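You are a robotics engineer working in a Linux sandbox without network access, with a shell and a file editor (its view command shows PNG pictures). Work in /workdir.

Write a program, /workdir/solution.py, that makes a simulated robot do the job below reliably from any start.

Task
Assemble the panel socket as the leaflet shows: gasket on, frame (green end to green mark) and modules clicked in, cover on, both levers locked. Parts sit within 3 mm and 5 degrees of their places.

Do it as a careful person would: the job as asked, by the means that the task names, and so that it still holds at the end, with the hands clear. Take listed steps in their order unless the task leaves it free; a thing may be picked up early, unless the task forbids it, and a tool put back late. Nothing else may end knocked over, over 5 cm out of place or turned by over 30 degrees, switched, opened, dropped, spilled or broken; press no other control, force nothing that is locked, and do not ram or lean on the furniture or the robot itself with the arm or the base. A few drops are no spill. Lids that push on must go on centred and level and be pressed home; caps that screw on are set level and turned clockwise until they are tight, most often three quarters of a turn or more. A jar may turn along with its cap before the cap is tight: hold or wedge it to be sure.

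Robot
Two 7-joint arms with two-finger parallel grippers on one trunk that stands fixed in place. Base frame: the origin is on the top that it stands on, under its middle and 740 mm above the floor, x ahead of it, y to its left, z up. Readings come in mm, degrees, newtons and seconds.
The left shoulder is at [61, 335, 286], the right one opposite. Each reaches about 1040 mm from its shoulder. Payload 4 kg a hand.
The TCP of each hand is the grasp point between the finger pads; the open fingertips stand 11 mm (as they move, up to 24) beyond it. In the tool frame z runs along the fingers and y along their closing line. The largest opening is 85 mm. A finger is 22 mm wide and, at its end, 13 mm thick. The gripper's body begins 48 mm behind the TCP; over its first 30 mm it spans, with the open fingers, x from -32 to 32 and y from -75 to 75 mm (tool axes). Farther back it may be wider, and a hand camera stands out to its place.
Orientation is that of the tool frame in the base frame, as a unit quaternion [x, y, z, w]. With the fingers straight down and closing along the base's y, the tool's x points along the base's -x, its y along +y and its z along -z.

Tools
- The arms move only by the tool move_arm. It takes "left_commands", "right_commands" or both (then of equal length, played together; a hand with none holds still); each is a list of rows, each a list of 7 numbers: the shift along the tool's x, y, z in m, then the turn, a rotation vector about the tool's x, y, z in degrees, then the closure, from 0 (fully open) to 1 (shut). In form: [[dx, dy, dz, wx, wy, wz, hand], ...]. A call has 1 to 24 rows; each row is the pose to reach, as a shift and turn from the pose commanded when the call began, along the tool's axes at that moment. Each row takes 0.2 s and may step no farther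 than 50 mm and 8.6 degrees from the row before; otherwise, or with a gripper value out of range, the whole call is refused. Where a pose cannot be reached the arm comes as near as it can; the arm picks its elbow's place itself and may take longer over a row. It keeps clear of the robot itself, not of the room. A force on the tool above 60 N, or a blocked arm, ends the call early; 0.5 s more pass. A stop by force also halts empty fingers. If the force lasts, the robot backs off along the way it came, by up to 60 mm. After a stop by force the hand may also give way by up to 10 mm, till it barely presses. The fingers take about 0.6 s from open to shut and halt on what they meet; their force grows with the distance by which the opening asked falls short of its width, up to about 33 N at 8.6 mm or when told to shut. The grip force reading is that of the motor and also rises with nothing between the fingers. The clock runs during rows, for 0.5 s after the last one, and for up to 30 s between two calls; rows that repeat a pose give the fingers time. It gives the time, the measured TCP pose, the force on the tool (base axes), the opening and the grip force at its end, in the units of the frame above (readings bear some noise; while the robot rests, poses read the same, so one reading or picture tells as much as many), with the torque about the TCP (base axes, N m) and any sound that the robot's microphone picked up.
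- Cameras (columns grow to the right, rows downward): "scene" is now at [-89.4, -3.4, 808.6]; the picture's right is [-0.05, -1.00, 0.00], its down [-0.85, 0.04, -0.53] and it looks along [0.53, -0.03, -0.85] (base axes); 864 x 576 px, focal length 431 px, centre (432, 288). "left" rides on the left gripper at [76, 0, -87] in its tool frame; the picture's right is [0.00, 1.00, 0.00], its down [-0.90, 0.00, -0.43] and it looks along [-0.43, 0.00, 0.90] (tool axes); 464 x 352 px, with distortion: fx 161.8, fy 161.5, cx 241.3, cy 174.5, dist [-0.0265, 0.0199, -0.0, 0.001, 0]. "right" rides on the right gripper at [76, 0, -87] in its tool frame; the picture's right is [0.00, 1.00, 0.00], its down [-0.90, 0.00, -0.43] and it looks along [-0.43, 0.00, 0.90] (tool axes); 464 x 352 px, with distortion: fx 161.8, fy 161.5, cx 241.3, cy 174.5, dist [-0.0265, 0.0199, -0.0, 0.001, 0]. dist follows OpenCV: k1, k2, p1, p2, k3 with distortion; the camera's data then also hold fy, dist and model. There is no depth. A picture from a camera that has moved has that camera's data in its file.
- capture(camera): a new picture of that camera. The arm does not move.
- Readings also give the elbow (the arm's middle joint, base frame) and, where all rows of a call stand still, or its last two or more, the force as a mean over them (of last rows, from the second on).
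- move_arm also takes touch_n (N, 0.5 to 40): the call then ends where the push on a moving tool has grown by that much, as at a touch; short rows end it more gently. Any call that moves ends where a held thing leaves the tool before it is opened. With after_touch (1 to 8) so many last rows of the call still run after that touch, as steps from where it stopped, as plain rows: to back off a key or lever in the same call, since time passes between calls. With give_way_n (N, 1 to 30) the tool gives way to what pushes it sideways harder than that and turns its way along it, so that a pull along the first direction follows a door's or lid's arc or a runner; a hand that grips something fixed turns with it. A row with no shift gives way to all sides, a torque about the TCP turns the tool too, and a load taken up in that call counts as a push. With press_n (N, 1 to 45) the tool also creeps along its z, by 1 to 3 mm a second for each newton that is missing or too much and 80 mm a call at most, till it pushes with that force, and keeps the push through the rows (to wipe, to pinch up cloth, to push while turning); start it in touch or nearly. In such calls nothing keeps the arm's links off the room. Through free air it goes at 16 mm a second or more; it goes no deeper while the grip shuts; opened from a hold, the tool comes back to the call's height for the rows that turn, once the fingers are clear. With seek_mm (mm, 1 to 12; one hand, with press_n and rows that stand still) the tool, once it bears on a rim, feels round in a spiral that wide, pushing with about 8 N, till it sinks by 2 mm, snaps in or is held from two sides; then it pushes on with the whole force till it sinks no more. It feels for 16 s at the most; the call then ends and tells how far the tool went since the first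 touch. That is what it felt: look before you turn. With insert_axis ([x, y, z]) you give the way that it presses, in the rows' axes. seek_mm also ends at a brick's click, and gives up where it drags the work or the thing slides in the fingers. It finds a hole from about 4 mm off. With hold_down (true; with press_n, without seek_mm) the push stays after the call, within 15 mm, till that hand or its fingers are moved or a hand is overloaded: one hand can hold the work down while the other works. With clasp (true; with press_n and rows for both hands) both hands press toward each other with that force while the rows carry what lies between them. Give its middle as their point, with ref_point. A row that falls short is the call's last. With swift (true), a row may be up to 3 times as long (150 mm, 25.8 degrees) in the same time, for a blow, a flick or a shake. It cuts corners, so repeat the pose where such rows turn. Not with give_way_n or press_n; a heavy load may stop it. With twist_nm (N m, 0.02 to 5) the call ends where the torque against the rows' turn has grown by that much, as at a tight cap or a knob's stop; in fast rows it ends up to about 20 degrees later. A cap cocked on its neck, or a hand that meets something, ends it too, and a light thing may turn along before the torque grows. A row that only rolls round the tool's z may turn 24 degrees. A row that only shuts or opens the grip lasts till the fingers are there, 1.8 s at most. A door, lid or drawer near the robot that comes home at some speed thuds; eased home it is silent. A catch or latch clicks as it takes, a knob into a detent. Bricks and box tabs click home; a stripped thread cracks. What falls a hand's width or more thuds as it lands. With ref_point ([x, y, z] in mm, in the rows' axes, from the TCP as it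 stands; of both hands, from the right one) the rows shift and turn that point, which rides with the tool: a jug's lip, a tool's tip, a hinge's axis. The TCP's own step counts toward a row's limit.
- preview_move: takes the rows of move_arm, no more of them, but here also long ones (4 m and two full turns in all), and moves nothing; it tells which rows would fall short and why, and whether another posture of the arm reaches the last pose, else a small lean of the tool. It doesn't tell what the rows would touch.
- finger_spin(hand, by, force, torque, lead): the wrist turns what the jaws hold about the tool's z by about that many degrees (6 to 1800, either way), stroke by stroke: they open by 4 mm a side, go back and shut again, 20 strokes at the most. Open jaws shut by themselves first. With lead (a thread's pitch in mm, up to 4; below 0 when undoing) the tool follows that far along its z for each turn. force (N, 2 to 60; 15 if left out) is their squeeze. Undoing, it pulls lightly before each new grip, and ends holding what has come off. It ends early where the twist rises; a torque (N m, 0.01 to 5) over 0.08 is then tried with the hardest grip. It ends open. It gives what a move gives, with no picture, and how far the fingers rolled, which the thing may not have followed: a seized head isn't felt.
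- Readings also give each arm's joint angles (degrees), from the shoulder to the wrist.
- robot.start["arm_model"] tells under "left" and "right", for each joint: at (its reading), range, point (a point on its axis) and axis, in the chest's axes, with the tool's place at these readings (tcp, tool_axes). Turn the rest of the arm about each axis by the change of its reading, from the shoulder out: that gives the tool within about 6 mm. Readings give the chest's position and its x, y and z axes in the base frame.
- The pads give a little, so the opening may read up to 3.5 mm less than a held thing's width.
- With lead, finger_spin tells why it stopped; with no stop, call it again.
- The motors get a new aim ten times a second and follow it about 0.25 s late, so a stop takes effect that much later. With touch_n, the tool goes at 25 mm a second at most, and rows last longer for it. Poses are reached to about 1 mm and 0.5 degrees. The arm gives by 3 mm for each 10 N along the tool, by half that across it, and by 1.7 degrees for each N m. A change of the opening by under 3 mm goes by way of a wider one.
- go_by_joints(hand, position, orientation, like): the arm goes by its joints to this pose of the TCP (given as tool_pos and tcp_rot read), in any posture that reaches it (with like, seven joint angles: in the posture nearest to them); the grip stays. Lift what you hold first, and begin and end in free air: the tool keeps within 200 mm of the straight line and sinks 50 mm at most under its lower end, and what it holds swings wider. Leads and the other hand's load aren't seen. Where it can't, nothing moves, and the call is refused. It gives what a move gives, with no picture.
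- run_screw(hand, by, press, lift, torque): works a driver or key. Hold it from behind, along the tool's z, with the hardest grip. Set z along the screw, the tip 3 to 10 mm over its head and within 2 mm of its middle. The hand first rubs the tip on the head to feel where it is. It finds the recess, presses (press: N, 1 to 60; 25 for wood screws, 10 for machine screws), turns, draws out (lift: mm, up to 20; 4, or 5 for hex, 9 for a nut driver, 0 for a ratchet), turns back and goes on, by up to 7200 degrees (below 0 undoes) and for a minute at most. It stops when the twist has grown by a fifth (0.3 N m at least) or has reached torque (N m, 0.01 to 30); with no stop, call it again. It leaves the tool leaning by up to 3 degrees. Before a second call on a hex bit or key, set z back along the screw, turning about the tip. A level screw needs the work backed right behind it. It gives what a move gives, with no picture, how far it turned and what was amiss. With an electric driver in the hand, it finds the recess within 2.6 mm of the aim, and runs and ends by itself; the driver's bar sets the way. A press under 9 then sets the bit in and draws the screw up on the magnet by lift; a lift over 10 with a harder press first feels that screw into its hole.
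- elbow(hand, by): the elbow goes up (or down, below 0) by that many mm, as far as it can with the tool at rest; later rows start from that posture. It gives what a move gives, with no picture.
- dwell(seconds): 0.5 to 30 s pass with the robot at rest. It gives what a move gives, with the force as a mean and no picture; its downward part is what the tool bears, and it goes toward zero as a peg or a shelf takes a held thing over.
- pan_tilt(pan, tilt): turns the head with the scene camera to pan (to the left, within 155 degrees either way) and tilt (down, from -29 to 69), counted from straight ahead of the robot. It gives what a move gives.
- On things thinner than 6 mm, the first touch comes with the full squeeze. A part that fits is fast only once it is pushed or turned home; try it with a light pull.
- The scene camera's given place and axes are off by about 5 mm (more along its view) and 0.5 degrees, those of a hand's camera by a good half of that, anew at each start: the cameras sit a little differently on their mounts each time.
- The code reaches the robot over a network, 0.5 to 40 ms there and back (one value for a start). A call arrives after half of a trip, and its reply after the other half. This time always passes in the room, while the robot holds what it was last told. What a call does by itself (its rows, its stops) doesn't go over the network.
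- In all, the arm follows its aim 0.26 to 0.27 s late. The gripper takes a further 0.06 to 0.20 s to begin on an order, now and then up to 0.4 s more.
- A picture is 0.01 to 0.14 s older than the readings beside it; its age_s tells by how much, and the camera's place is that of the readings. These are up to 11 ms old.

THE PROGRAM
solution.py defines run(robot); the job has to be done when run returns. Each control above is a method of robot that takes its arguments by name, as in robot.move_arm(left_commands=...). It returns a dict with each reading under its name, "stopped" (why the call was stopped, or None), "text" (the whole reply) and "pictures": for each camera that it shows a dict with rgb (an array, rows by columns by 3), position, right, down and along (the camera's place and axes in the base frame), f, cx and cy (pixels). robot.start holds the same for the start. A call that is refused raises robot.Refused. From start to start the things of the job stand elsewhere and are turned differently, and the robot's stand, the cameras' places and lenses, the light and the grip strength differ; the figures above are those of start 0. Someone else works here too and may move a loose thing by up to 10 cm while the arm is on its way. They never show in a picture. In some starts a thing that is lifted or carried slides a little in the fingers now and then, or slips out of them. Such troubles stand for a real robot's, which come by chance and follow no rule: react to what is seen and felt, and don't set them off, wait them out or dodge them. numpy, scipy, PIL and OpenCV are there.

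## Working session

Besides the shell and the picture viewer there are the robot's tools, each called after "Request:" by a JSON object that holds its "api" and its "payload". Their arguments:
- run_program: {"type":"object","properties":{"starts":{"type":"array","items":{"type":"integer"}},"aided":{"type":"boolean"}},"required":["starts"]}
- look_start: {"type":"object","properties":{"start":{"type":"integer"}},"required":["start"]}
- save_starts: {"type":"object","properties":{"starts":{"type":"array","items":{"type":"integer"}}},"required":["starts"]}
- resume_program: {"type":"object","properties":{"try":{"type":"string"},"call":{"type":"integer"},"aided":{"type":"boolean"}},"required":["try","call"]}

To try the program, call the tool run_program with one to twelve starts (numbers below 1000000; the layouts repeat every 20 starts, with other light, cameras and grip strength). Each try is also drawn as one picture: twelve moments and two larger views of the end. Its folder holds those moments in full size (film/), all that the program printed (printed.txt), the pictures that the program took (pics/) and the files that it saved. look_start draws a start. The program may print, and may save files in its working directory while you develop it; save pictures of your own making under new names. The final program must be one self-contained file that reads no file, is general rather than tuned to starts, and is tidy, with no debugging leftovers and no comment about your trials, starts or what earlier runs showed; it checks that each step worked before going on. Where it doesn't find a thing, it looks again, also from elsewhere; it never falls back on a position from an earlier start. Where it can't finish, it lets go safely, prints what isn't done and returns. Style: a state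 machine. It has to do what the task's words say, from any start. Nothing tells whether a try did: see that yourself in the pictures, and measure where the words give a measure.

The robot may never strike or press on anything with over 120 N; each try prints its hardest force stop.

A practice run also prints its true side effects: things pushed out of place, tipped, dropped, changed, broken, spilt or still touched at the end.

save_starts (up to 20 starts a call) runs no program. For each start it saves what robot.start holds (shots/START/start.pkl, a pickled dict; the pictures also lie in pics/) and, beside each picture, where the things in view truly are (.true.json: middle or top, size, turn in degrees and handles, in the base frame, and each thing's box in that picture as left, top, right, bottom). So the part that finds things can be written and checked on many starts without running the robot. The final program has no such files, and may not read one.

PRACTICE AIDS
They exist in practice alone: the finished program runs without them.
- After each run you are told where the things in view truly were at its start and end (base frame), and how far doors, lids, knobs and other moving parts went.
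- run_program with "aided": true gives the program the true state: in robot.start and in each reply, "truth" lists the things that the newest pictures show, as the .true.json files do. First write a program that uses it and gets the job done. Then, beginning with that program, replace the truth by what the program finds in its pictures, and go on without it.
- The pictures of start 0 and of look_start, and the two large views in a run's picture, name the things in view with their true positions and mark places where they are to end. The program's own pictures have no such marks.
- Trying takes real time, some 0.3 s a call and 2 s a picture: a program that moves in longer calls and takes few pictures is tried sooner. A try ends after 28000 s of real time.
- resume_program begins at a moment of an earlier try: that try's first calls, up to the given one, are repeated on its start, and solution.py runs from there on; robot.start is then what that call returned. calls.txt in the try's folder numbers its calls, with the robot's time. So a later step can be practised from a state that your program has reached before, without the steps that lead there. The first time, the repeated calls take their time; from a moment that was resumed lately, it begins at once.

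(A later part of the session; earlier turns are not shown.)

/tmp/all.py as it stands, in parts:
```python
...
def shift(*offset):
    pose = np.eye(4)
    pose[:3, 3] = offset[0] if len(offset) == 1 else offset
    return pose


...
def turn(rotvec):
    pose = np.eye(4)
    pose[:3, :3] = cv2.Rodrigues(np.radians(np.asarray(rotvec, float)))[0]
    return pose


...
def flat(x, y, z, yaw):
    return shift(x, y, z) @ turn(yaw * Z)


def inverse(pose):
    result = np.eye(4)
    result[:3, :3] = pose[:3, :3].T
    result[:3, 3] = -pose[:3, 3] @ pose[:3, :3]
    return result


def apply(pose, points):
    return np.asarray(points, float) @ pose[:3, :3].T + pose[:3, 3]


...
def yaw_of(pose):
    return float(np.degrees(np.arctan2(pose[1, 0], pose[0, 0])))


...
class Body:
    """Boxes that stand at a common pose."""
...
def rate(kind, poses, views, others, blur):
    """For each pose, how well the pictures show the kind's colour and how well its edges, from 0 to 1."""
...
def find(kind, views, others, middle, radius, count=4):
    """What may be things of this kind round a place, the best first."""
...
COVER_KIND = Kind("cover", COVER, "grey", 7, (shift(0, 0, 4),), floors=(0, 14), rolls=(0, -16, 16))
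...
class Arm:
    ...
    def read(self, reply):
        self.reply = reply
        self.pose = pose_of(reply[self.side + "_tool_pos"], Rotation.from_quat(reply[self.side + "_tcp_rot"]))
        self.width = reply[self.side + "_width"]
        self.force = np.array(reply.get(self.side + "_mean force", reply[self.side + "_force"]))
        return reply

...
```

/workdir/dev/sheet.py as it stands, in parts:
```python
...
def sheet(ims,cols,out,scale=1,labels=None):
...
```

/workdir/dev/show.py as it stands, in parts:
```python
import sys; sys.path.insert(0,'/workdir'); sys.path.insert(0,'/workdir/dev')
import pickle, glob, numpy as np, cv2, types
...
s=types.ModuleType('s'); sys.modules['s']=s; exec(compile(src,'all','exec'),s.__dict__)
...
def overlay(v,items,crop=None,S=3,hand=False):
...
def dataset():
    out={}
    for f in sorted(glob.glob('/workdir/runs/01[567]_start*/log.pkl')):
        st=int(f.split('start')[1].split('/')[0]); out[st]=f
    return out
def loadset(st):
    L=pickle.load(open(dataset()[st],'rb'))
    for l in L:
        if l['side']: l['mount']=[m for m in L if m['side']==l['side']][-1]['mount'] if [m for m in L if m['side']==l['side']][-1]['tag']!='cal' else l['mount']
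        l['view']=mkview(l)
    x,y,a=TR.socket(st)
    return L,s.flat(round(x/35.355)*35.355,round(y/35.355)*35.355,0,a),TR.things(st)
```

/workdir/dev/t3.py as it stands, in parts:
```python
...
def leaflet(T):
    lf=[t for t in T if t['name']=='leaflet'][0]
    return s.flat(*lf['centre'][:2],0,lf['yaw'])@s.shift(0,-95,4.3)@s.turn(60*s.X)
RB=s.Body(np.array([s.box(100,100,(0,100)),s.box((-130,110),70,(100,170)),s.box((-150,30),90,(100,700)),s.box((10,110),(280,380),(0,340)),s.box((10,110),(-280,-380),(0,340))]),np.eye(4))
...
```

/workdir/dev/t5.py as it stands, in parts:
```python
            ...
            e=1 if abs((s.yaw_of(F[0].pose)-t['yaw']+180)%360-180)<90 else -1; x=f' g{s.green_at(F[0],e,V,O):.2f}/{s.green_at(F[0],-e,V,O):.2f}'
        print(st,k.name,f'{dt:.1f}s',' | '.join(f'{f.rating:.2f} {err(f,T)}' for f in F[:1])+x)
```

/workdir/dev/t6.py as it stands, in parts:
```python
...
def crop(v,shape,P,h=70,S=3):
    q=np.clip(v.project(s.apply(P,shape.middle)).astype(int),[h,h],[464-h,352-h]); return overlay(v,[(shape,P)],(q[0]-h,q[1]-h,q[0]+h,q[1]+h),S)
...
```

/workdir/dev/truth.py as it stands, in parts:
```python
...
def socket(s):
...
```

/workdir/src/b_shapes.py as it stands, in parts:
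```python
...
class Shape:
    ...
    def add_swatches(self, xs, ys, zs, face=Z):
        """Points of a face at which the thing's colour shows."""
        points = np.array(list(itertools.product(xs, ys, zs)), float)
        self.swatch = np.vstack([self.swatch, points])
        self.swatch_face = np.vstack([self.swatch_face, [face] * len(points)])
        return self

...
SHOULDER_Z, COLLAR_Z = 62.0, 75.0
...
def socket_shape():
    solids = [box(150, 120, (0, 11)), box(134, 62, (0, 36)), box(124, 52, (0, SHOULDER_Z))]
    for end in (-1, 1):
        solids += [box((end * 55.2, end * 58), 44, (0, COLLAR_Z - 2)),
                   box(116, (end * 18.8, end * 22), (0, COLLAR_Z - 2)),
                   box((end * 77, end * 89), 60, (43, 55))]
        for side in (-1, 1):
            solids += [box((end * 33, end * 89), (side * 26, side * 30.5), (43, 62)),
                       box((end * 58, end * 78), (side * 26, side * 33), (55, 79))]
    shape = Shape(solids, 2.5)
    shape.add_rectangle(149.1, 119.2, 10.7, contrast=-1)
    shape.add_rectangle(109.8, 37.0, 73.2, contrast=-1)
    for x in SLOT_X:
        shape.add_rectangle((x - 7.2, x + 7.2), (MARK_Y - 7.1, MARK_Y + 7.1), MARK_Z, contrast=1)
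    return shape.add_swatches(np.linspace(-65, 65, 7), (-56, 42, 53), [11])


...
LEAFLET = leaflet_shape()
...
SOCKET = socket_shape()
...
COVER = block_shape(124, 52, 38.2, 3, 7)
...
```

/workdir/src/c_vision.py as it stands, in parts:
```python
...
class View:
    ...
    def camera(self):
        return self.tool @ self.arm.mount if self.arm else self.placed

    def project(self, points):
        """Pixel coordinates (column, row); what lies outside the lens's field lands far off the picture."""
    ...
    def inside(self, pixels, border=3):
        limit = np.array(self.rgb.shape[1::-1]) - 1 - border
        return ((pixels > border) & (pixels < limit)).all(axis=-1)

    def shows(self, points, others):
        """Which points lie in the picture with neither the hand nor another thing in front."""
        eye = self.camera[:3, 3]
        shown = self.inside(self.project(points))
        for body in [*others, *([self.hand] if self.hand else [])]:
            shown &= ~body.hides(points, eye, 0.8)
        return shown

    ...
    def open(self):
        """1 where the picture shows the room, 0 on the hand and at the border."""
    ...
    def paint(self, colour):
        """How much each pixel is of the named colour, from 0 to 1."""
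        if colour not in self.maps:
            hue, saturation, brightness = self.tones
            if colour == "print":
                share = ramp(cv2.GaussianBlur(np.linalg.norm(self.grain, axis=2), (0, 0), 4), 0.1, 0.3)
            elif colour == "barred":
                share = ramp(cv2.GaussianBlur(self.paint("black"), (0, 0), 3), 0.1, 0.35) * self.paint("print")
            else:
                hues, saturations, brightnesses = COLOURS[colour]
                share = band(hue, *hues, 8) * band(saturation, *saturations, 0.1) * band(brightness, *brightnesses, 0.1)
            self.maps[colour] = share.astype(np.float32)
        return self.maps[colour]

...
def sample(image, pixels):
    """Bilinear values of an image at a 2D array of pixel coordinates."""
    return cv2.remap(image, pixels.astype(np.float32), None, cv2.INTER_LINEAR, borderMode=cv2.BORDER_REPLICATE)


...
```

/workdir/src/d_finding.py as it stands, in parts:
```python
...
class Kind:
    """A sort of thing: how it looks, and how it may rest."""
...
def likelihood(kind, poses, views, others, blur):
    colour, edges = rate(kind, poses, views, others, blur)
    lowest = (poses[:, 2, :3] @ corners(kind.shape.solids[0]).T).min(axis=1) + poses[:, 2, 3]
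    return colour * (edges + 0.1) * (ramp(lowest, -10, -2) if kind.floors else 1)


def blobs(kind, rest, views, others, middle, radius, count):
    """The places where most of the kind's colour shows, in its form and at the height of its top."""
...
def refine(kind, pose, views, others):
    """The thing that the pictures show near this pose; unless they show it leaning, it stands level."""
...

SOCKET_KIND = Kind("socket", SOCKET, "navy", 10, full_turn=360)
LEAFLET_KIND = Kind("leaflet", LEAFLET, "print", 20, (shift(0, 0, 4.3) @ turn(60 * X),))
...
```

View /workdir/start0/pics/000_scene.png

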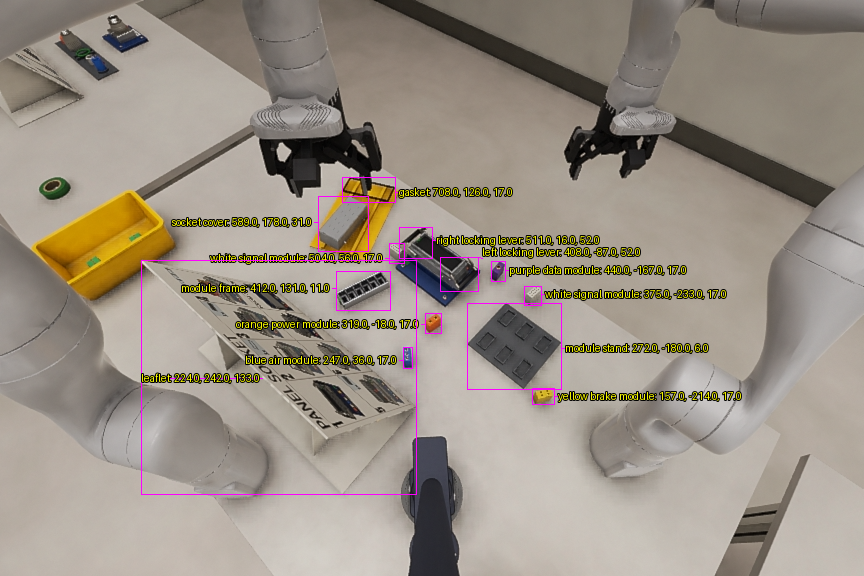

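```bash
cd /workdir; cat dev/sheet.py dev/tab.py; cat > /tmp/v.py <<'E'
import sys; sys.path.insert(0,'/workdir/dev')
from show import *
ims=[]
for st in dataset():
    L,S,T=loadset(st)
    v=[l['view'] for l in L if l['tag']=='scene'][0]
    im=v.rgb.astype(np.uint8).copy(); cv2.putText(im,str(st),(10,40),0,1.4,(255,0,0),3)
    ims.append(cv2.resize(im,None,fx=.6,fy=.6,interpolation=cv2.INTER_AREA))
rows=[np.hstack(ims[i:i+3]) for i in range(0,12,3)]
cv2.imwrite('/workdir/dev/v.png',np.vstack(rows)[...,::-1])
E
python3 /tmp/v.py; python3 dev/truth.py
```

```text
import sys,pickle,cv2,numpy as np
def sheet(ims,cols,out,scale=1,labels=None):
    ims=[cv2.resize(np.ascontiguousarray(i),None,fx=scale,fy=scale,interpolation=cv2.INTER_CUBIC) for i in ims]
    H=max(i.shape[0] for i in ims);W=max(i.shape[1] for i in ims)
    rows=(len(ims)+cols-1)//cols
    S=np.zeros((rows*H,cols*W,3),np.uint8)
    for k,i in enumerate(ims):
        if i.ndim==2: i=np.dstack([i]*3)
        i=np.clip(i,0,255).astype(np.uint8).copy()
        if labels: cv2.putText(i,str(labels[k]),(3,14),0,0.5,(255,0,255),1)
        S[k//cols*H:k//cols*H+i.shape[0],k%cols*W:k%cols*W+i.shape[1]]=i
    cv2.imwrite(out,S[:,:,::-1])
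import sys,re
rows={}
for f in sys.argv[1:]:
    for l in open(f):
        m=re.match(r'(\d+) (.*?) ([\d.]+)s (.*)',l); 
        if not m: print(l.strip()); continue
        st,n,t,r=m.groups(); r=re.sub(r'FALSE\[.*?\]','F',r)
        rows.setdefault(n,[]).append(f'{st}: {r}'); rows.setdefault('time '+n,[]).append(float(t))
for n,r in rows.items():
    if not n.startswith('time'): print(n,round(sum(rows['time '+n])/len(r),1),'s ;',' ; '.join(r))
0 (460, -36, 45) gask(290,-62) cove(243,59,t9) fram(84,151) ora(-87,112) whi(-199,-80) blu(-100,201) whi(96,33) pur(-107,-79) yel(-340,88) leaf(30,363,y3) stan(-235,30,y0)
1 (530, 36, 45) gask(254,-1) cove(253,169) fram(255,84) ora(-151,204) whi(71,81) blu(-262,174) whi(1,178) pur(-252,245) yel(153,-78) leaf(87,363,y6) stan(-235,30,y0) boar(253,84,y0)
2 (460, 36, 135) gask(283,-2) cove(330,155,t9) fram(190,-107) ora(-158,-112) whi(-9,93) blu(-162,127) whi(45,78) pur(-76,-93) yel(-281,-106) leaf(-84,349,y8) boar(271,82,y8) stan(-235,30,y0)
3 (460, 36, 135) gask(234,-65) cove(380,89,t5) fram(-42,99,t8) ora(-128,109) whi(-101,-49,t90) blu(-61,-103) whi(-15,-96) pur(-153,163) yel(-238,150) leaf(-36,320,y9) stan(-235,30,y0) boar(257,17,y-16)
4 (389, 36, 135) gask(237,10) cove(315,136,t6) fram(199,-117) ora(-11,-74) whi(-62,82) blu(-44,140) whi(-253,-101) pur(-116,70) yel(-311,129) leaf(-126,295,y-7) stan(-235,30,y0) boar(232,96,y4)
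5 (530, -36, 135) gask(257,-35) cove(320,64,t9) fram(69,164) ora(-127,36) whi(-130,-13) blu(-124,118) whi(-229,166) pur(-83,-109) yel(-150,221) leaf(-59,355,y-2) boar(258,49,y-1) stan(-235,30,y0)
6 (460, 36, 135) gask(204,-15) cove(154,155,t9) fram(13,140) ora(-361,24) whi(-164,-76) blu(47,-84) whi(-330,128) pur(-37,-108) yel(-94,89) leaf(-77,346,y0) stan(-235,30,y0) boar(211,69,y-6)
7 (530, -36, 135) gask(211,-59) cove(66,103,t19) fram(245,4) ora(-382,43) whi(-8,-78) blu(-165,25) whi(-45,117) pur(10,221) yel(-180,151) leaf(-1,364,y-2) boar(231,23,y-14) stan(-196,33,y-6)
8 (530, -36, 135) gask(162,-72) cove(231,122,t17) fram(100,39,t16) ora(-359,-23) whi(-32,74) blu(-54,121) whi(-37,-95) pur(22,167) yel(-132,-59) leaf(45,347,y1) boar(189,8,y-18) stan(-235,30,y0)
9 (460, 36, 135) gask(230,14) cove(302,188,t8) fram(-57,-84) ora(-288,146) whi(-93,1) blu(-150,156) whi(107,81) pur(13,190) yel(-49,117) stan(-235,30,y0) leaf(-36,363,y-4) boar(230,99,y0)
10 (460, -36, 45) gask(301,-55) cove(133,45) fram(361,66,t4) ora(-28,134) whi(-122,115) blu(-185,252) whi(66,-110) pur(-147,-25,t14) yel(-349,-31) leaf(111,313,y11) stan(-231,44,y0) boar(268,24,y22)
11 (460, 36, 135) gask(288,-23) cove(80,141) fram(97,-91,t14) ora(-60,143) whi(-113,-64) blu(-122,113) whi(-209,-79) pur(-124,64) yel(-285,208) leaf(-117,364,y-2) boar(274,61,y10) stan(-235,30,y0)
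12 (530, 36, 45) gask(190,-78) cove(292,137,t6) fram(200,6) ora(-235,149) whi(63,154) blu(-279,-89) whi(-298,125) pur(-129,33) yel(24,83) leaf(52,351,y5) stan(-235,30,y0) boar(199,6,y-6)
13 (530, -36, 135) gask(269,-67) cove(41,88,t19) fram(338,49,t19) ora(-110,119) whi(143,8) blu(-74,-105) whi(-362,62) pur(-119,43) yel(-291,161) leaf(-46,318,y8) boar(281,17,y-8)
14 (530, -36, 135) gask(240,-21) cove(279,119,t12) fram(58,80,t28) ora(60,184) whi(-85,134) blu(-135,151) whi(-67,79) pur(-103,-0) yel(-121,54) leaf(98,343,y-5) boar(234,64,y4) stan(-235,30,y0)
15 (530, -36, 135) gask(279,-1) cove(204,156,t11) fram(346,140,t6) ora(-303,-85) whi(91,86) blu(-163,42,t90) whi(-129,98) pur(-119,-15) yel(-82,122) leaf(46,361,y-3) stan(-254,61,y-19) boar(267,83,y8)
16 (530, -36, 135) gask(225,-13) cove(37,72,t16) fram(285,66,t11) ora(-74,194) whi(-98,70) blu(-349,23) whi(85,-107) pur(-25,193) yel(-177,-69) leaf(-37,356,y0) stan(-235,30,y0) boar(228,71,y-2)
17 (530, -36, 135) gask(284,-39) cove(104,106) fram(334,40,t12) ora(-258,238) whi(-85,-95) blu(-347,61) whi(-8,-88) pur(-184,179) yel(-14,145) boar(281,46,y2) leaf(74,362,y-1) stan(-235,30,y0)
18 (460, 36, 135) gask(254,3) cove(85,144) fram(260,147,t15) ora(-8,147) whi(-375,-40) blu(-47,186) whi(-80,78) pur(-121,40) yel(-107,-25) leaf(-30,359,y-3) stan(-235,30,y0) boar(245,88,y6)
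19 (460, 176, 45) gask(216,-19) cove(291,138) fram(262,53) ora(-84,136) whi(-349,22) blu(-100,10) whi(-76,189) pur(-153,-65) yel(105,-42) leaf(120,364,y-13) stan(-235,30,y0) boar(261,54,y-31) bloc(567,412) bin(571,460)
```

View /workdir/dev/v.png

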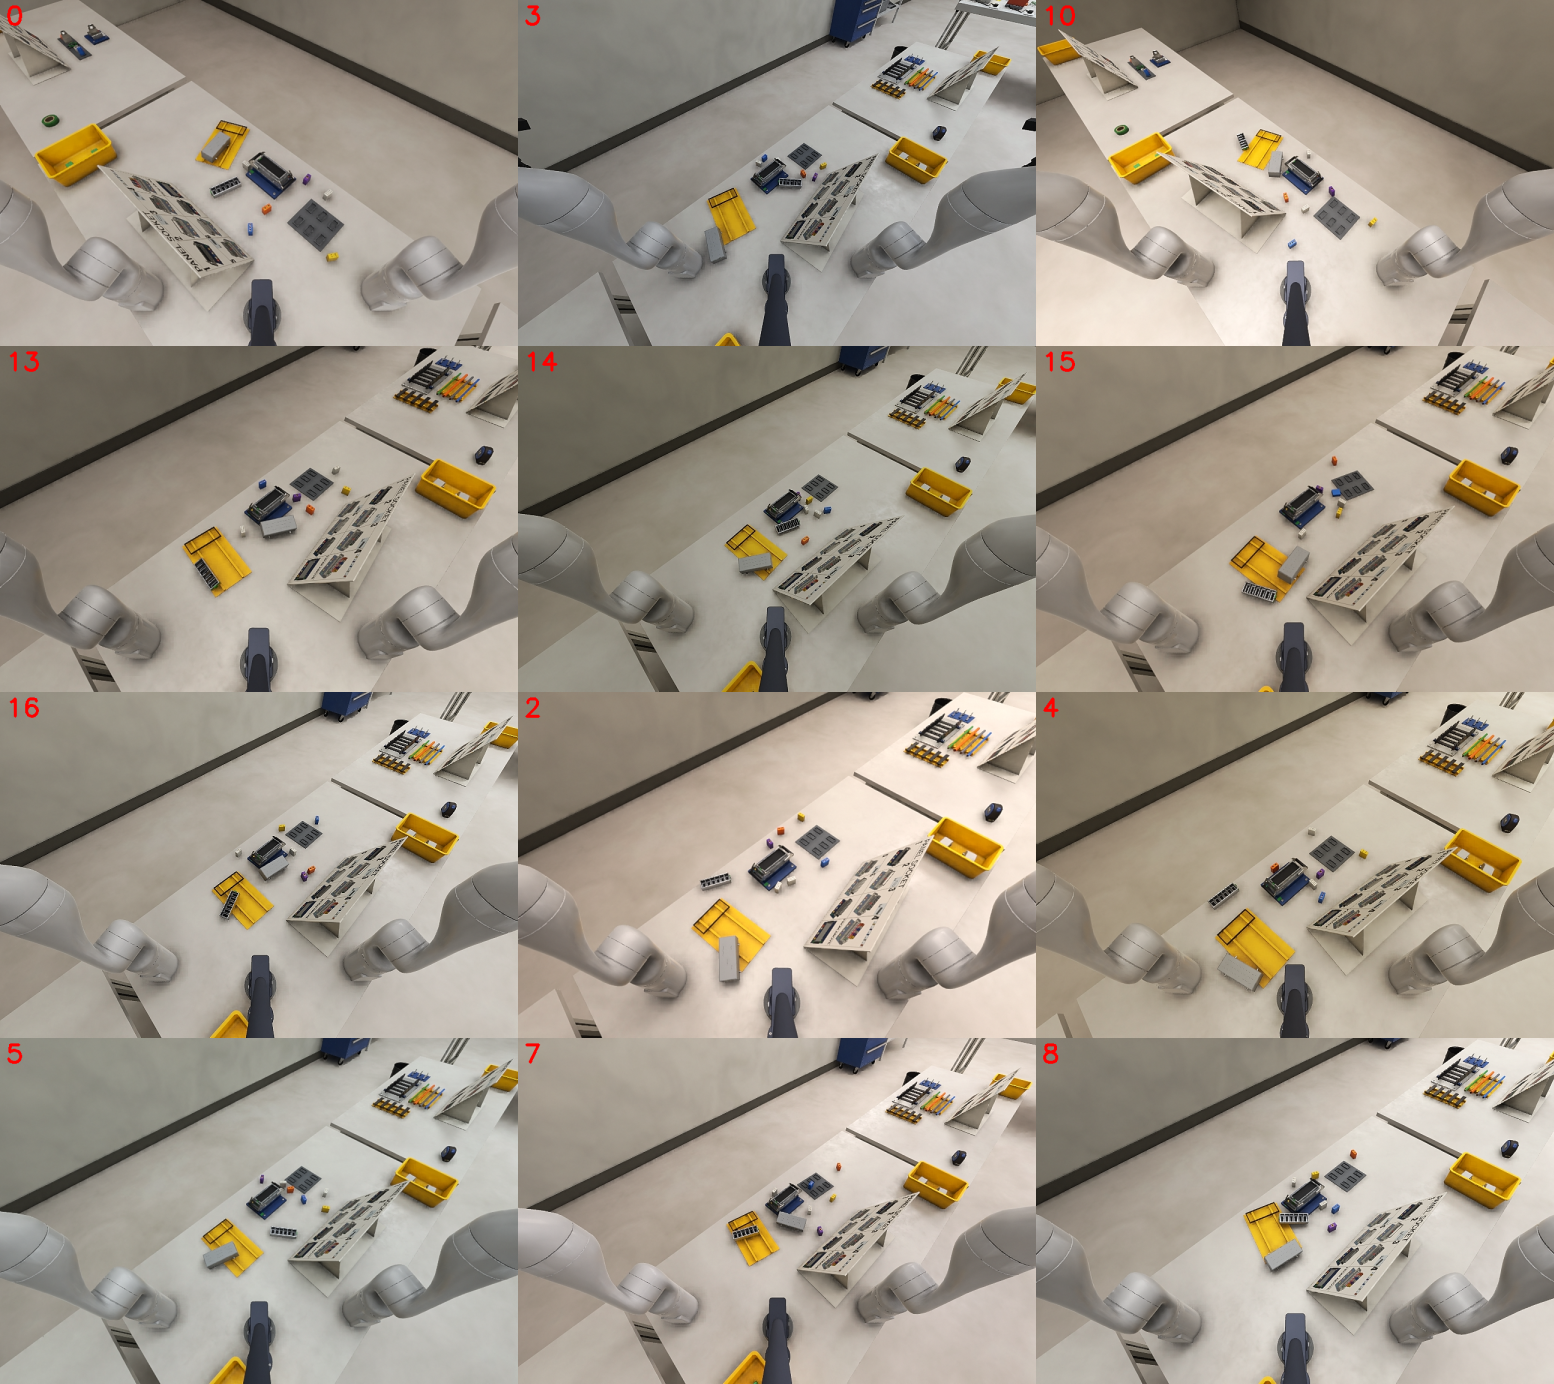

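```bash
cd /workdir; cat > dev/t7.py <<'E'
import sys,time; sys.path.insert(0,'dev')
from t3 import *
for st in list(map(int,sys.argv[1].split(','))):
    L,S,T=loadset(st)
    V=[l['view'] for l in L if l['tag']=='scene']
    t0=time.time(); F=s.find(s.SOCKET_KIND,V,[],np.array([450,0,0.]),450,4); dt=time.time()-t0
    print(st,f'{dt:.1f}s',' | '.join(f"{f.rating:.2f} {(s.inverse(S)@f.pose)[:2,3]} y{s.yaw_of(s.inverse(S)@f.pose):.1f}" for f in F[:3]))
E
export OMP_NUM_THREADS=1; python3 dev/t7.py 0,3,10,2,4,5 & python3 dev/t7.py 7,8,13,14,15,16; wait
```

```text
7 0.9s 0.29 [5.5 4.2] y1.0
8 0.8s 0.35 [-0.3  0.9] y0.5
13 0.9s 0.24 [10.2  7. ] y0.6
14 0.7s 0.41 [ 7.1 -3.9] y0.8
15 0.8s 0.39 [11.7 -1.9] y0.8
16 0.5s 
0 1.0s 0.33 [-5.1 -2.7] y2.6
3 0.9s 0.42 [10.8  6.5] y0.9
10 0.8s 0.34 [-0.3  3. ] y2.4
2 0.9s 0.43 [-7.7 13.5] y0.2
4 0.7s 0.42 [-2.2 -2.7] y0.1
5 0.6s 0.45 [7.9 4.9] y1.6
```

```bash
cd /workdir; cat > /tmp/v.py <<'E'
import sys; sys.path.insert(0,'/workdir/dev')
from show import *
ims=[];lab=[]
for st in dataset():
    L,S,T=loadset(st)
    v=[l['view'] for l in L if l['tag']=='scene'][0]
    c=v.project(S[:3,3]).astype(int); crop=(c[0]-60,c[1]-55,c[0]+60,c[1]+40)
    im=overlay(v,[],crop,3); m=cv2.resize(v.paint('navy')[crop[1]:crop[3],crop[0]:crop[2]]*255,None,fx=1.5,fy=1.5)
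    im[:m.shape[0],:m.shape[1]]=np.maximum(im[:m.shape[0],:m.shape[1]]*0,m[...,None]) if st in(16,13,7) else im[:m.shape[0],:m.shape[1]]
    ims.append(im); lab.append(st)
    h,sa,b=v.tones; p=v.project(s.apply(S,s.SOCKET.swatch))[None]
    print(st,[np.median(s.sample(x,p)).round(2) for x in (h,sa,b)],s.sample(v.paint('navy'),p).mean().round(2))
sheet(ims,4,'/workdir/dev/v.png',1,lab)
E
python3 /tmp/v.py
```

```text
0 [np.float32(224.07), np.float32(0.55), np.float32(0.54)] 0.62
3 [np.float32(222.93), np.float32(0.43), np.float32(0.5)] 0.47
10 [np.float32(223.51), np.float32(0.46), np.float32(0.62)] 0.61
13 [np.float32(223.6), np.float32(0.31), np.float32(0.48)] 0.49
14 [np.float32(223.12), np.float32(0.37), np.float32(0.51)] 0.53
15 [np.float32(223.92), np.float32(0.56), np.float32(0.48)] 0.55
16 [np.float32(218.14), np.float32(0.08), np.float32(0.87)] 0.13
2 [np.float32(223.78), np.float32(0.5), np.float32(0.48)] 0.6
4 [np.float32(223.26), np.float32(0.55), np.float32(0.55)] 0.6
5 [np.float32(222.91), np.float32(0.56), np.float32(0.54)] 0.57
7 [np.float32(223.04), np.float32(0.29), np.float32(0.54)] 0.48
8 [np.float32(223.66), np.float32(0.34), np.float32(0.55)] 0.52
```

View /workdir/dev/v.png

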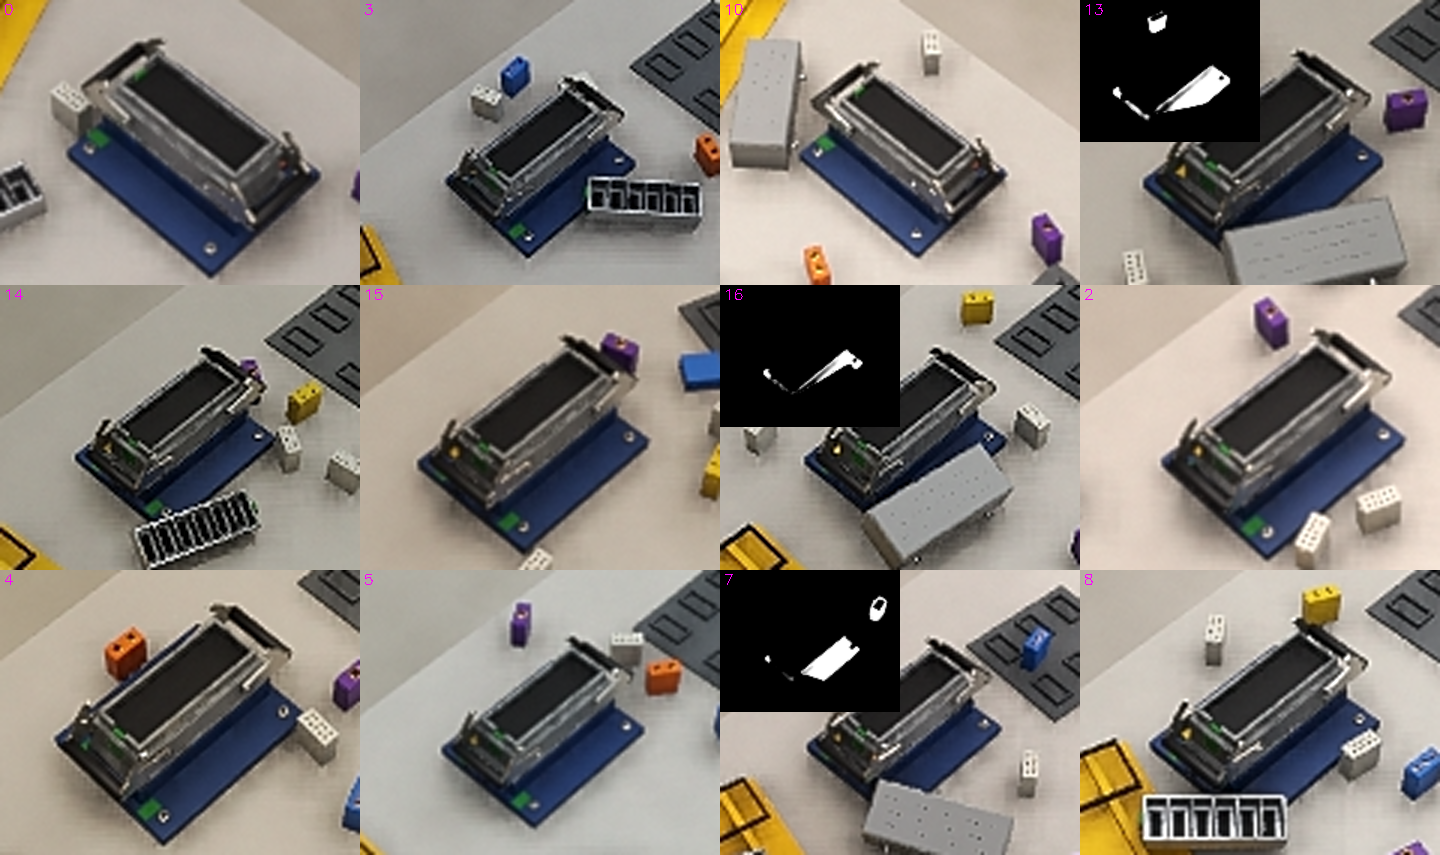

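```bash
cd /workdir; python3 - <<'E'
import re
p='src/c_vision.py'; t=open(p).read()
t=t.replace('''            elif colour == "barred":''','''            elif colour == "navy and black":
                near_navy = cv2.dilate(cv2.GaussianBlur(self.paint("navy"), (0, 0), 1.5), np.ones((61, 61)))
                share = np.maximum(self.paint("navy"), self.paint("black") * near_navy)
            elif colour == "barred":''')
open(p,'w').write(t)
p='src/b_shapes.py'; t=open(p).read()
t=t.replace('''    return shape.add_swatches(np.linspace(-65, 65, 7), (-56, 42, 53), [11])''','''    shape.add_swatches(np.linspace(-45, 45, 7), (-10, 0, 10), [COLLAR_Z - 2])
    return shape.add_swatches(np.linspace(-65, 65, 7), (-56, 42, 53), [11])''')
open(p,'w').write(t)
p='src/d_finding.py'; t=open(p).read()
t=t.replace('Kind("socket", SOCKET, "navy", 10','Kind("socket", SOCKET, "navy and black", 10')
open(p,'w').write(t)
E
export OMP_NUM_THREADS=1; python3 dev/t7.py 0,3,10,2,4,5 & python3 dev/t7.py 7,8,13,14,15,16; wait
```

```text
0 1.0s 0.30 [-5.4 -0.5] y-179.1
3 1.0s 0.64 [10.6  6.7] y0.4 | 0.28 [-126.2   64.4] y90.3
10 0.9s 0.46 [-0.4  5.2] y-179.2
2 0.9s 0.36 [-7.8 13.6] y-179.8
4 0.8s 0.32 [-2.2 -2.5] y-179.9
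5 0.9s 0.39 [8.5 8.1] y180.0
7 1.1s 0.31 [5.2 5. ] y-178.9
8 0.9s 0.12 [16.9 47.6] y156.4
13 0.9s 0.29 [5.9 7.4] y179.0
14 1.1s 0.27 [36.9 55.4] y159.1 | 0.16 [-129.8   56.2] y103.2
15 1.0s 0.29 [10.8 -1.4] y-178.5
16 1.1s 0.22 [18.8 55.5] y163.0 | 0.14 [-218.5   47.2] y90.7
```

```bash
cd /workdir; python3 - <<'E'
p='src/c_vision.py'; t=open(p).read()
t=t.replace('''            elif colour == "navy and black":
                near_navy = cv2.dilate(cv2.GaussianBlur(self.paint("navy"), (0, 0), 1.5), np.ones((61, 61)))
                share = np.maximum(self.paint("navy"), self.paint("black") * near_navy)
''','')
open(p,'w').write(t)
p='src/b_shapes.py'; t=open(p).read()
t=t.replace('''    shape.add_swatches(np.linspace(-45, 45, 7), (-10, 0, 10), [COLLAR_Z - 2])
''','')
open(p,'w').write(t)
p='src/d_finding.py'; t=open(p).read()
t=t.replace('Kind("socket", SOCKET, "navy and black", 10','Kind("socket", SOCKET, "navy", 10')
open(p,'w').write(t)
E
cat > dev/t8.py <<'E'
import sys,time; sys.path.insert(0,'dev')
from t3 import *
def find_leaflet(views,socket):
    kind=s.LEAFLET_KIND
    poses=np.array([socket@s.turn(a*s.Z)@s.shift(x,y,0)@kind.rests[0] for a in range(0,360,6) for x in range(-160,161,20) for y in range(140,341,20)])
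    scores=np.concatenate([s.likelihood(kind,b,views,[],2.5) for b in np.array_split(poses,10)])
    return sorted((s.refine(kind,p,views,[]) for p in poses[np.argsort(-scores)[:4]]),key=lambda t:-t.rating)
ims=[]
for st in list(map(int,sys.argv[1].split(','))):
    L,S,T=loadset(st)
    V=[l['view'] for l in L if l['tag']=='scene']
    b=s.blobs(s.SOCKET_KIND,np.eye(4),V,[],np.array([450,0,0.]),450,3)
    W=sorted([l['view'] for l in L if l['tag']=='survey'],key=lambda v:np.linalg.norm(v.camera[:2,3]-S[:2,3]))[:2]
    F=s.find(s.SOCKET_KIND,W,[],b[0],100,4)
    print(st,(b-S[:3,3])[:,:2].round().tolist(),' | '.join(f"{f.rating:.2f} {(s.inverse(S)@f.pose)[:2,3]} y{s.yaw_of(s.inverse(S)@f.pose):.1f}" for f in F[:3]))
    t0=time.time(); F=find_leaflet(V+W,S); dt=time.time()-t0; G=leaflet(T)
    print('   ',f'{dt:.1f}s',' | '.join(f"{f.rating:.2f} {(s.inverse(G@s.inverse(s.LEAFLET_KIND.rests[0]))@f.pose)[:2,3].round()} y{s.yaw_of(f.pose)-s.yaw_of(G):.1f}" for f in F))
E
export OMP_NUM_THREADS=1; python3 dev/t8.py 0,3,10,2,4,5 >/tmp/a.txt & python3 dev/t8.py 7,8,13,14,15,16; wait; cat /tmp/a.txt
```

```text
7 [[2.0, 6.0], [-37.0, -81.0], [116.0, -195.0]] 0.51 [-0.3 -0.6] y-0.2
    2.8s 0.53 [1. 0.] y0.1 | 0.37 [10. -9.] y-1.2 | 0.37 [10. -9.] y-1.2 | 0.37 [10. -9.] y-1.2
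8 [[-52.0, -63.0], [5.0, 3.0]] 0.26 [-0.2 -0.4] y-180.0
    2.7s 0.53 [1. 7.] y-0.2 | 0.52 [0. 7.] y-0.2 | 0.52 [0. 7.] y-0.2 | 0.52 [0. 8.] y-0.2
13 [[-70.0, -57.0], [11.0, -6.0], [185.0, 27.0]] 0.37 [ 0.2 -0.1] y0.0
    1.7s 0.32 [11. -7.] y-1.1 | 0.31 [16. -6.] y0.3 | 0.31 [16. -6.] y0.3 | 0.30 [16. -6.] y0.2
14 [[5.0, 9.0], [-67.0, -54.0], [-58.0, -231.0]] 0.18 [-0.1  0. ] y180.0
    2.7s 0.50 [ 2. -1.] y0.4 | 0.47 [ 3. -2.] y0.7 | 0.47 [ 3. -2.] y0.7 | 0.47 [ 3. -2.] y0.7
15 [[-10.0, 18.0], [-64.0, -57.0]] 0.49 [-0.1 -0.3] y0.0
    1.6s 0.55 [4. 1.] y0.9 | 0.55 [4. 1.] y0.9 | 0.55 [4. 1.] y0.9 | 0.42 [ 5. -1.] y1.5
16 [[17.0, 6.0], [-40.0, -72.0], [263.0, -225.0]] 0.07 [-0.3 -0.3] y179.9
    1.5s 0.54 [12. -7.] y-0.2 | 0.54 [12. -7.] y-0.2 | 0.53 [12. -7.] y-0.2 | 0.53 [12. -7.] y-0.2
0 [[-72.0, 45.0], [0.0, -9.0]] 0.51 [-0.2 -0.2] y-0.2
    2.0s 0.58 [-6. -2.] y-0.4 | 0.56 [-8. -4.] y-0.1 | 0.56 [-8. -4.] y-0.1 | 0.56 [-8. -4.] y-0.1
3 [[-72.0, -61.0], [-12.0, 14.0], [-423.0, -85.0]] 0.22 [-0.3 -0.2] y179.9
    1.6s 0.46 [ 5. -0.] y-0.4 | 0.40 [-2. -1.] y-0.2 | 0.38 [ 7. -4.] y-1.2 | 0.38 [ 7. -4.] y-1.3
10 [[-72.0, 54.0], [0.0, -3.0]] 0.21 [ 0.2 -0. ] y-0.0
    1.7s 0.54 [4. 6.] y0.4 | 0.53 [4. 6.] y0.4 | 0.53 [4. 6.] y0.4 | 0.52 [4. 6.] y0.4
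2 [[-6.0, -4.0], [-63.0, -79.0], [-27.0, -229.0]] 0.43 [-0.2 -0.3] y-0.1
    2.0s 0.54 [-8. 10.] y-0.8 | 0.54 [-8. 10.] y-0.8 | 0.53 [-8. 10.] y-0.9 | 0.24 [ 9. -5.] y-0.4
4 [[-58.0, -64.0], [-4.0, 11.0]] 0.29 [-0.2  0.4] y-0.0
    2.4s 0.53 [-6.  4.] y0.1 | 0.52 [-6.  4.] y0.1 | 0.52 [-6.  4.] y0.2 | 0.19 [10.  3.] y0.0
5 [[-13.0, 15.0], [-67.0, -66.0], [20.0, -213.0]] 0.49 [-0.3 -0.4] y-0.1
    1.8s 0.56 [4. 1.] y0.6 | 0.56 [5. 1.] y0.6 | 0.56 [4. 1.] y0.6 | 0.56 [5. 1.] y0.6
```

```bash
cd /workdir; cat > /tmp/v.py <<'E'
import sys; sys.path.insert(0,'/workdir/dev')
from t3 import *
L,S,T=loadset(2)
t=[t for t in T if 'cover' in t['name']][0]; print(t)
V=[l['view'] for l in L if l['tag']=='survey']+[l['view'] for l in L if l['tag']=='near' and l['about']['name']==t['name']]
O=[RB,s.Body(s.SOCKET.solids,S),s.Body(s.LEAFLET.solids,leaflet(T))]
P=s.flat(*t['centre'],t['yaw'])@s.shift(-s.COVER.middle)
ims=[];lab=[]
for v in V:
    if not v.inside(v.project(np.array(t['centre']))): continue
    h,sa,b=v.tones; p=v.project(s.apply(P,s.COVER.swatch[s.COVER.swatch_face[:,2]>0]))[None]
    print([np.median(s.sample(x,p)).round(2) for x in (h,sa,b)],s.rate(s.COVER_KIND,P[None],[v],O,2.5),v.shows(np.array([t['centre']]),O))
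    ims+=[overlay(v,[(s.COVER,P)],None,1)]
print(s.blobs(s.COVER_KIND,s.COVER_KIND.rests[0],V[:6],O,s.apply(S,[0,60,0]),480,8))
sheet(ims,3,'/workdir/dev/v.png',1)
E
python3 /tmp/v.py
```

```text
{'name': 'socket cover', 'centre': [117.0, 159.0, 30.0], 'size': [124.0, 64.0, 41.0], 'yaw': 7.0, 'tilt': 9, 'foot_top_z': [-1.0, 61.0], 'box': [360, 340, 399, 410]}
[np.float32(299.18), np.float32(0.04), np.float32(0.83)] (array([0.]), array([0.])) [ True]
[np.float32(35.89), np.float32(0.04), np.float32(0.82)] (array([0.7]), array([0.3])) [ True]
[np.float32(334.24), np.float32(0.05), np.float32(0.8)] (array([1.]), array([0.6])) [ True]
[np.float32(247.22), np.float32(0.06), np.float32(0.77)] (array([0.9]), array([0.5])) [ True]
[np.float32(220.95), np.float32(0.04), np.float32(0.77)] (array([1.]), array([0.6])) [ True]
[np.float32(215.22), np.float32(0.05), np.float32(0.74)] (array([1.]), array([0.6])) [ True]
[[  88.2  194.9    0. ]
 [ 559.2  -90.1    0. ]
 [  91.2   14.9    0. ]
 [ 592.2  -45.1    0. ]
 [ 625.2    2.9    0. ]
 [ 301.2 -162.1    0. ]
 [ 157.2  -57.1    0. ]
 [ 388.2 -237.1    0. ]]
```

View /workdir/dev/v.png

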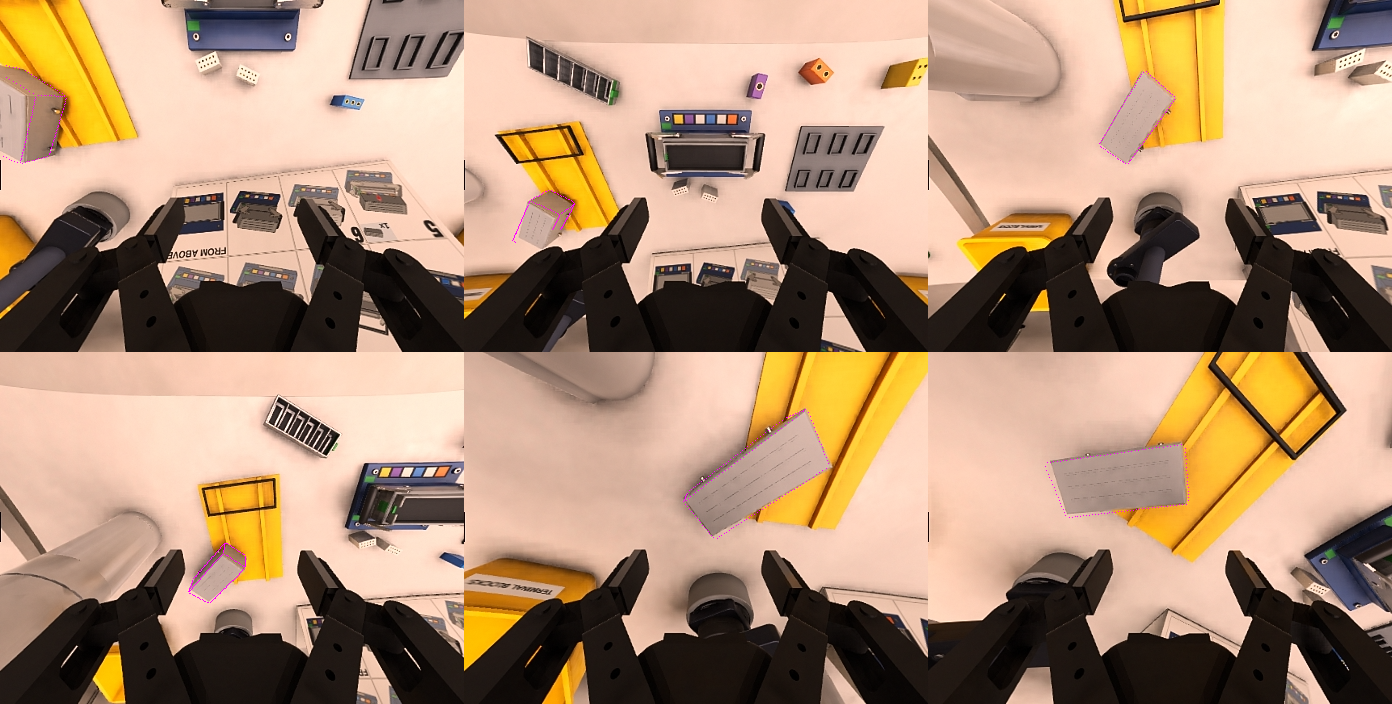

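```bash
cd /workdir; cat >> /tmp/v.py <<'E'
ims=[v.paint('grey')*255 for v in V if v.inside(v.project(np.array(t['centre'])))]
sheet(ims,3,'/workdir/dev/v.png',.8)
E
python3 /tmp/v.py >/dev/null
```

```text
(no output)
```

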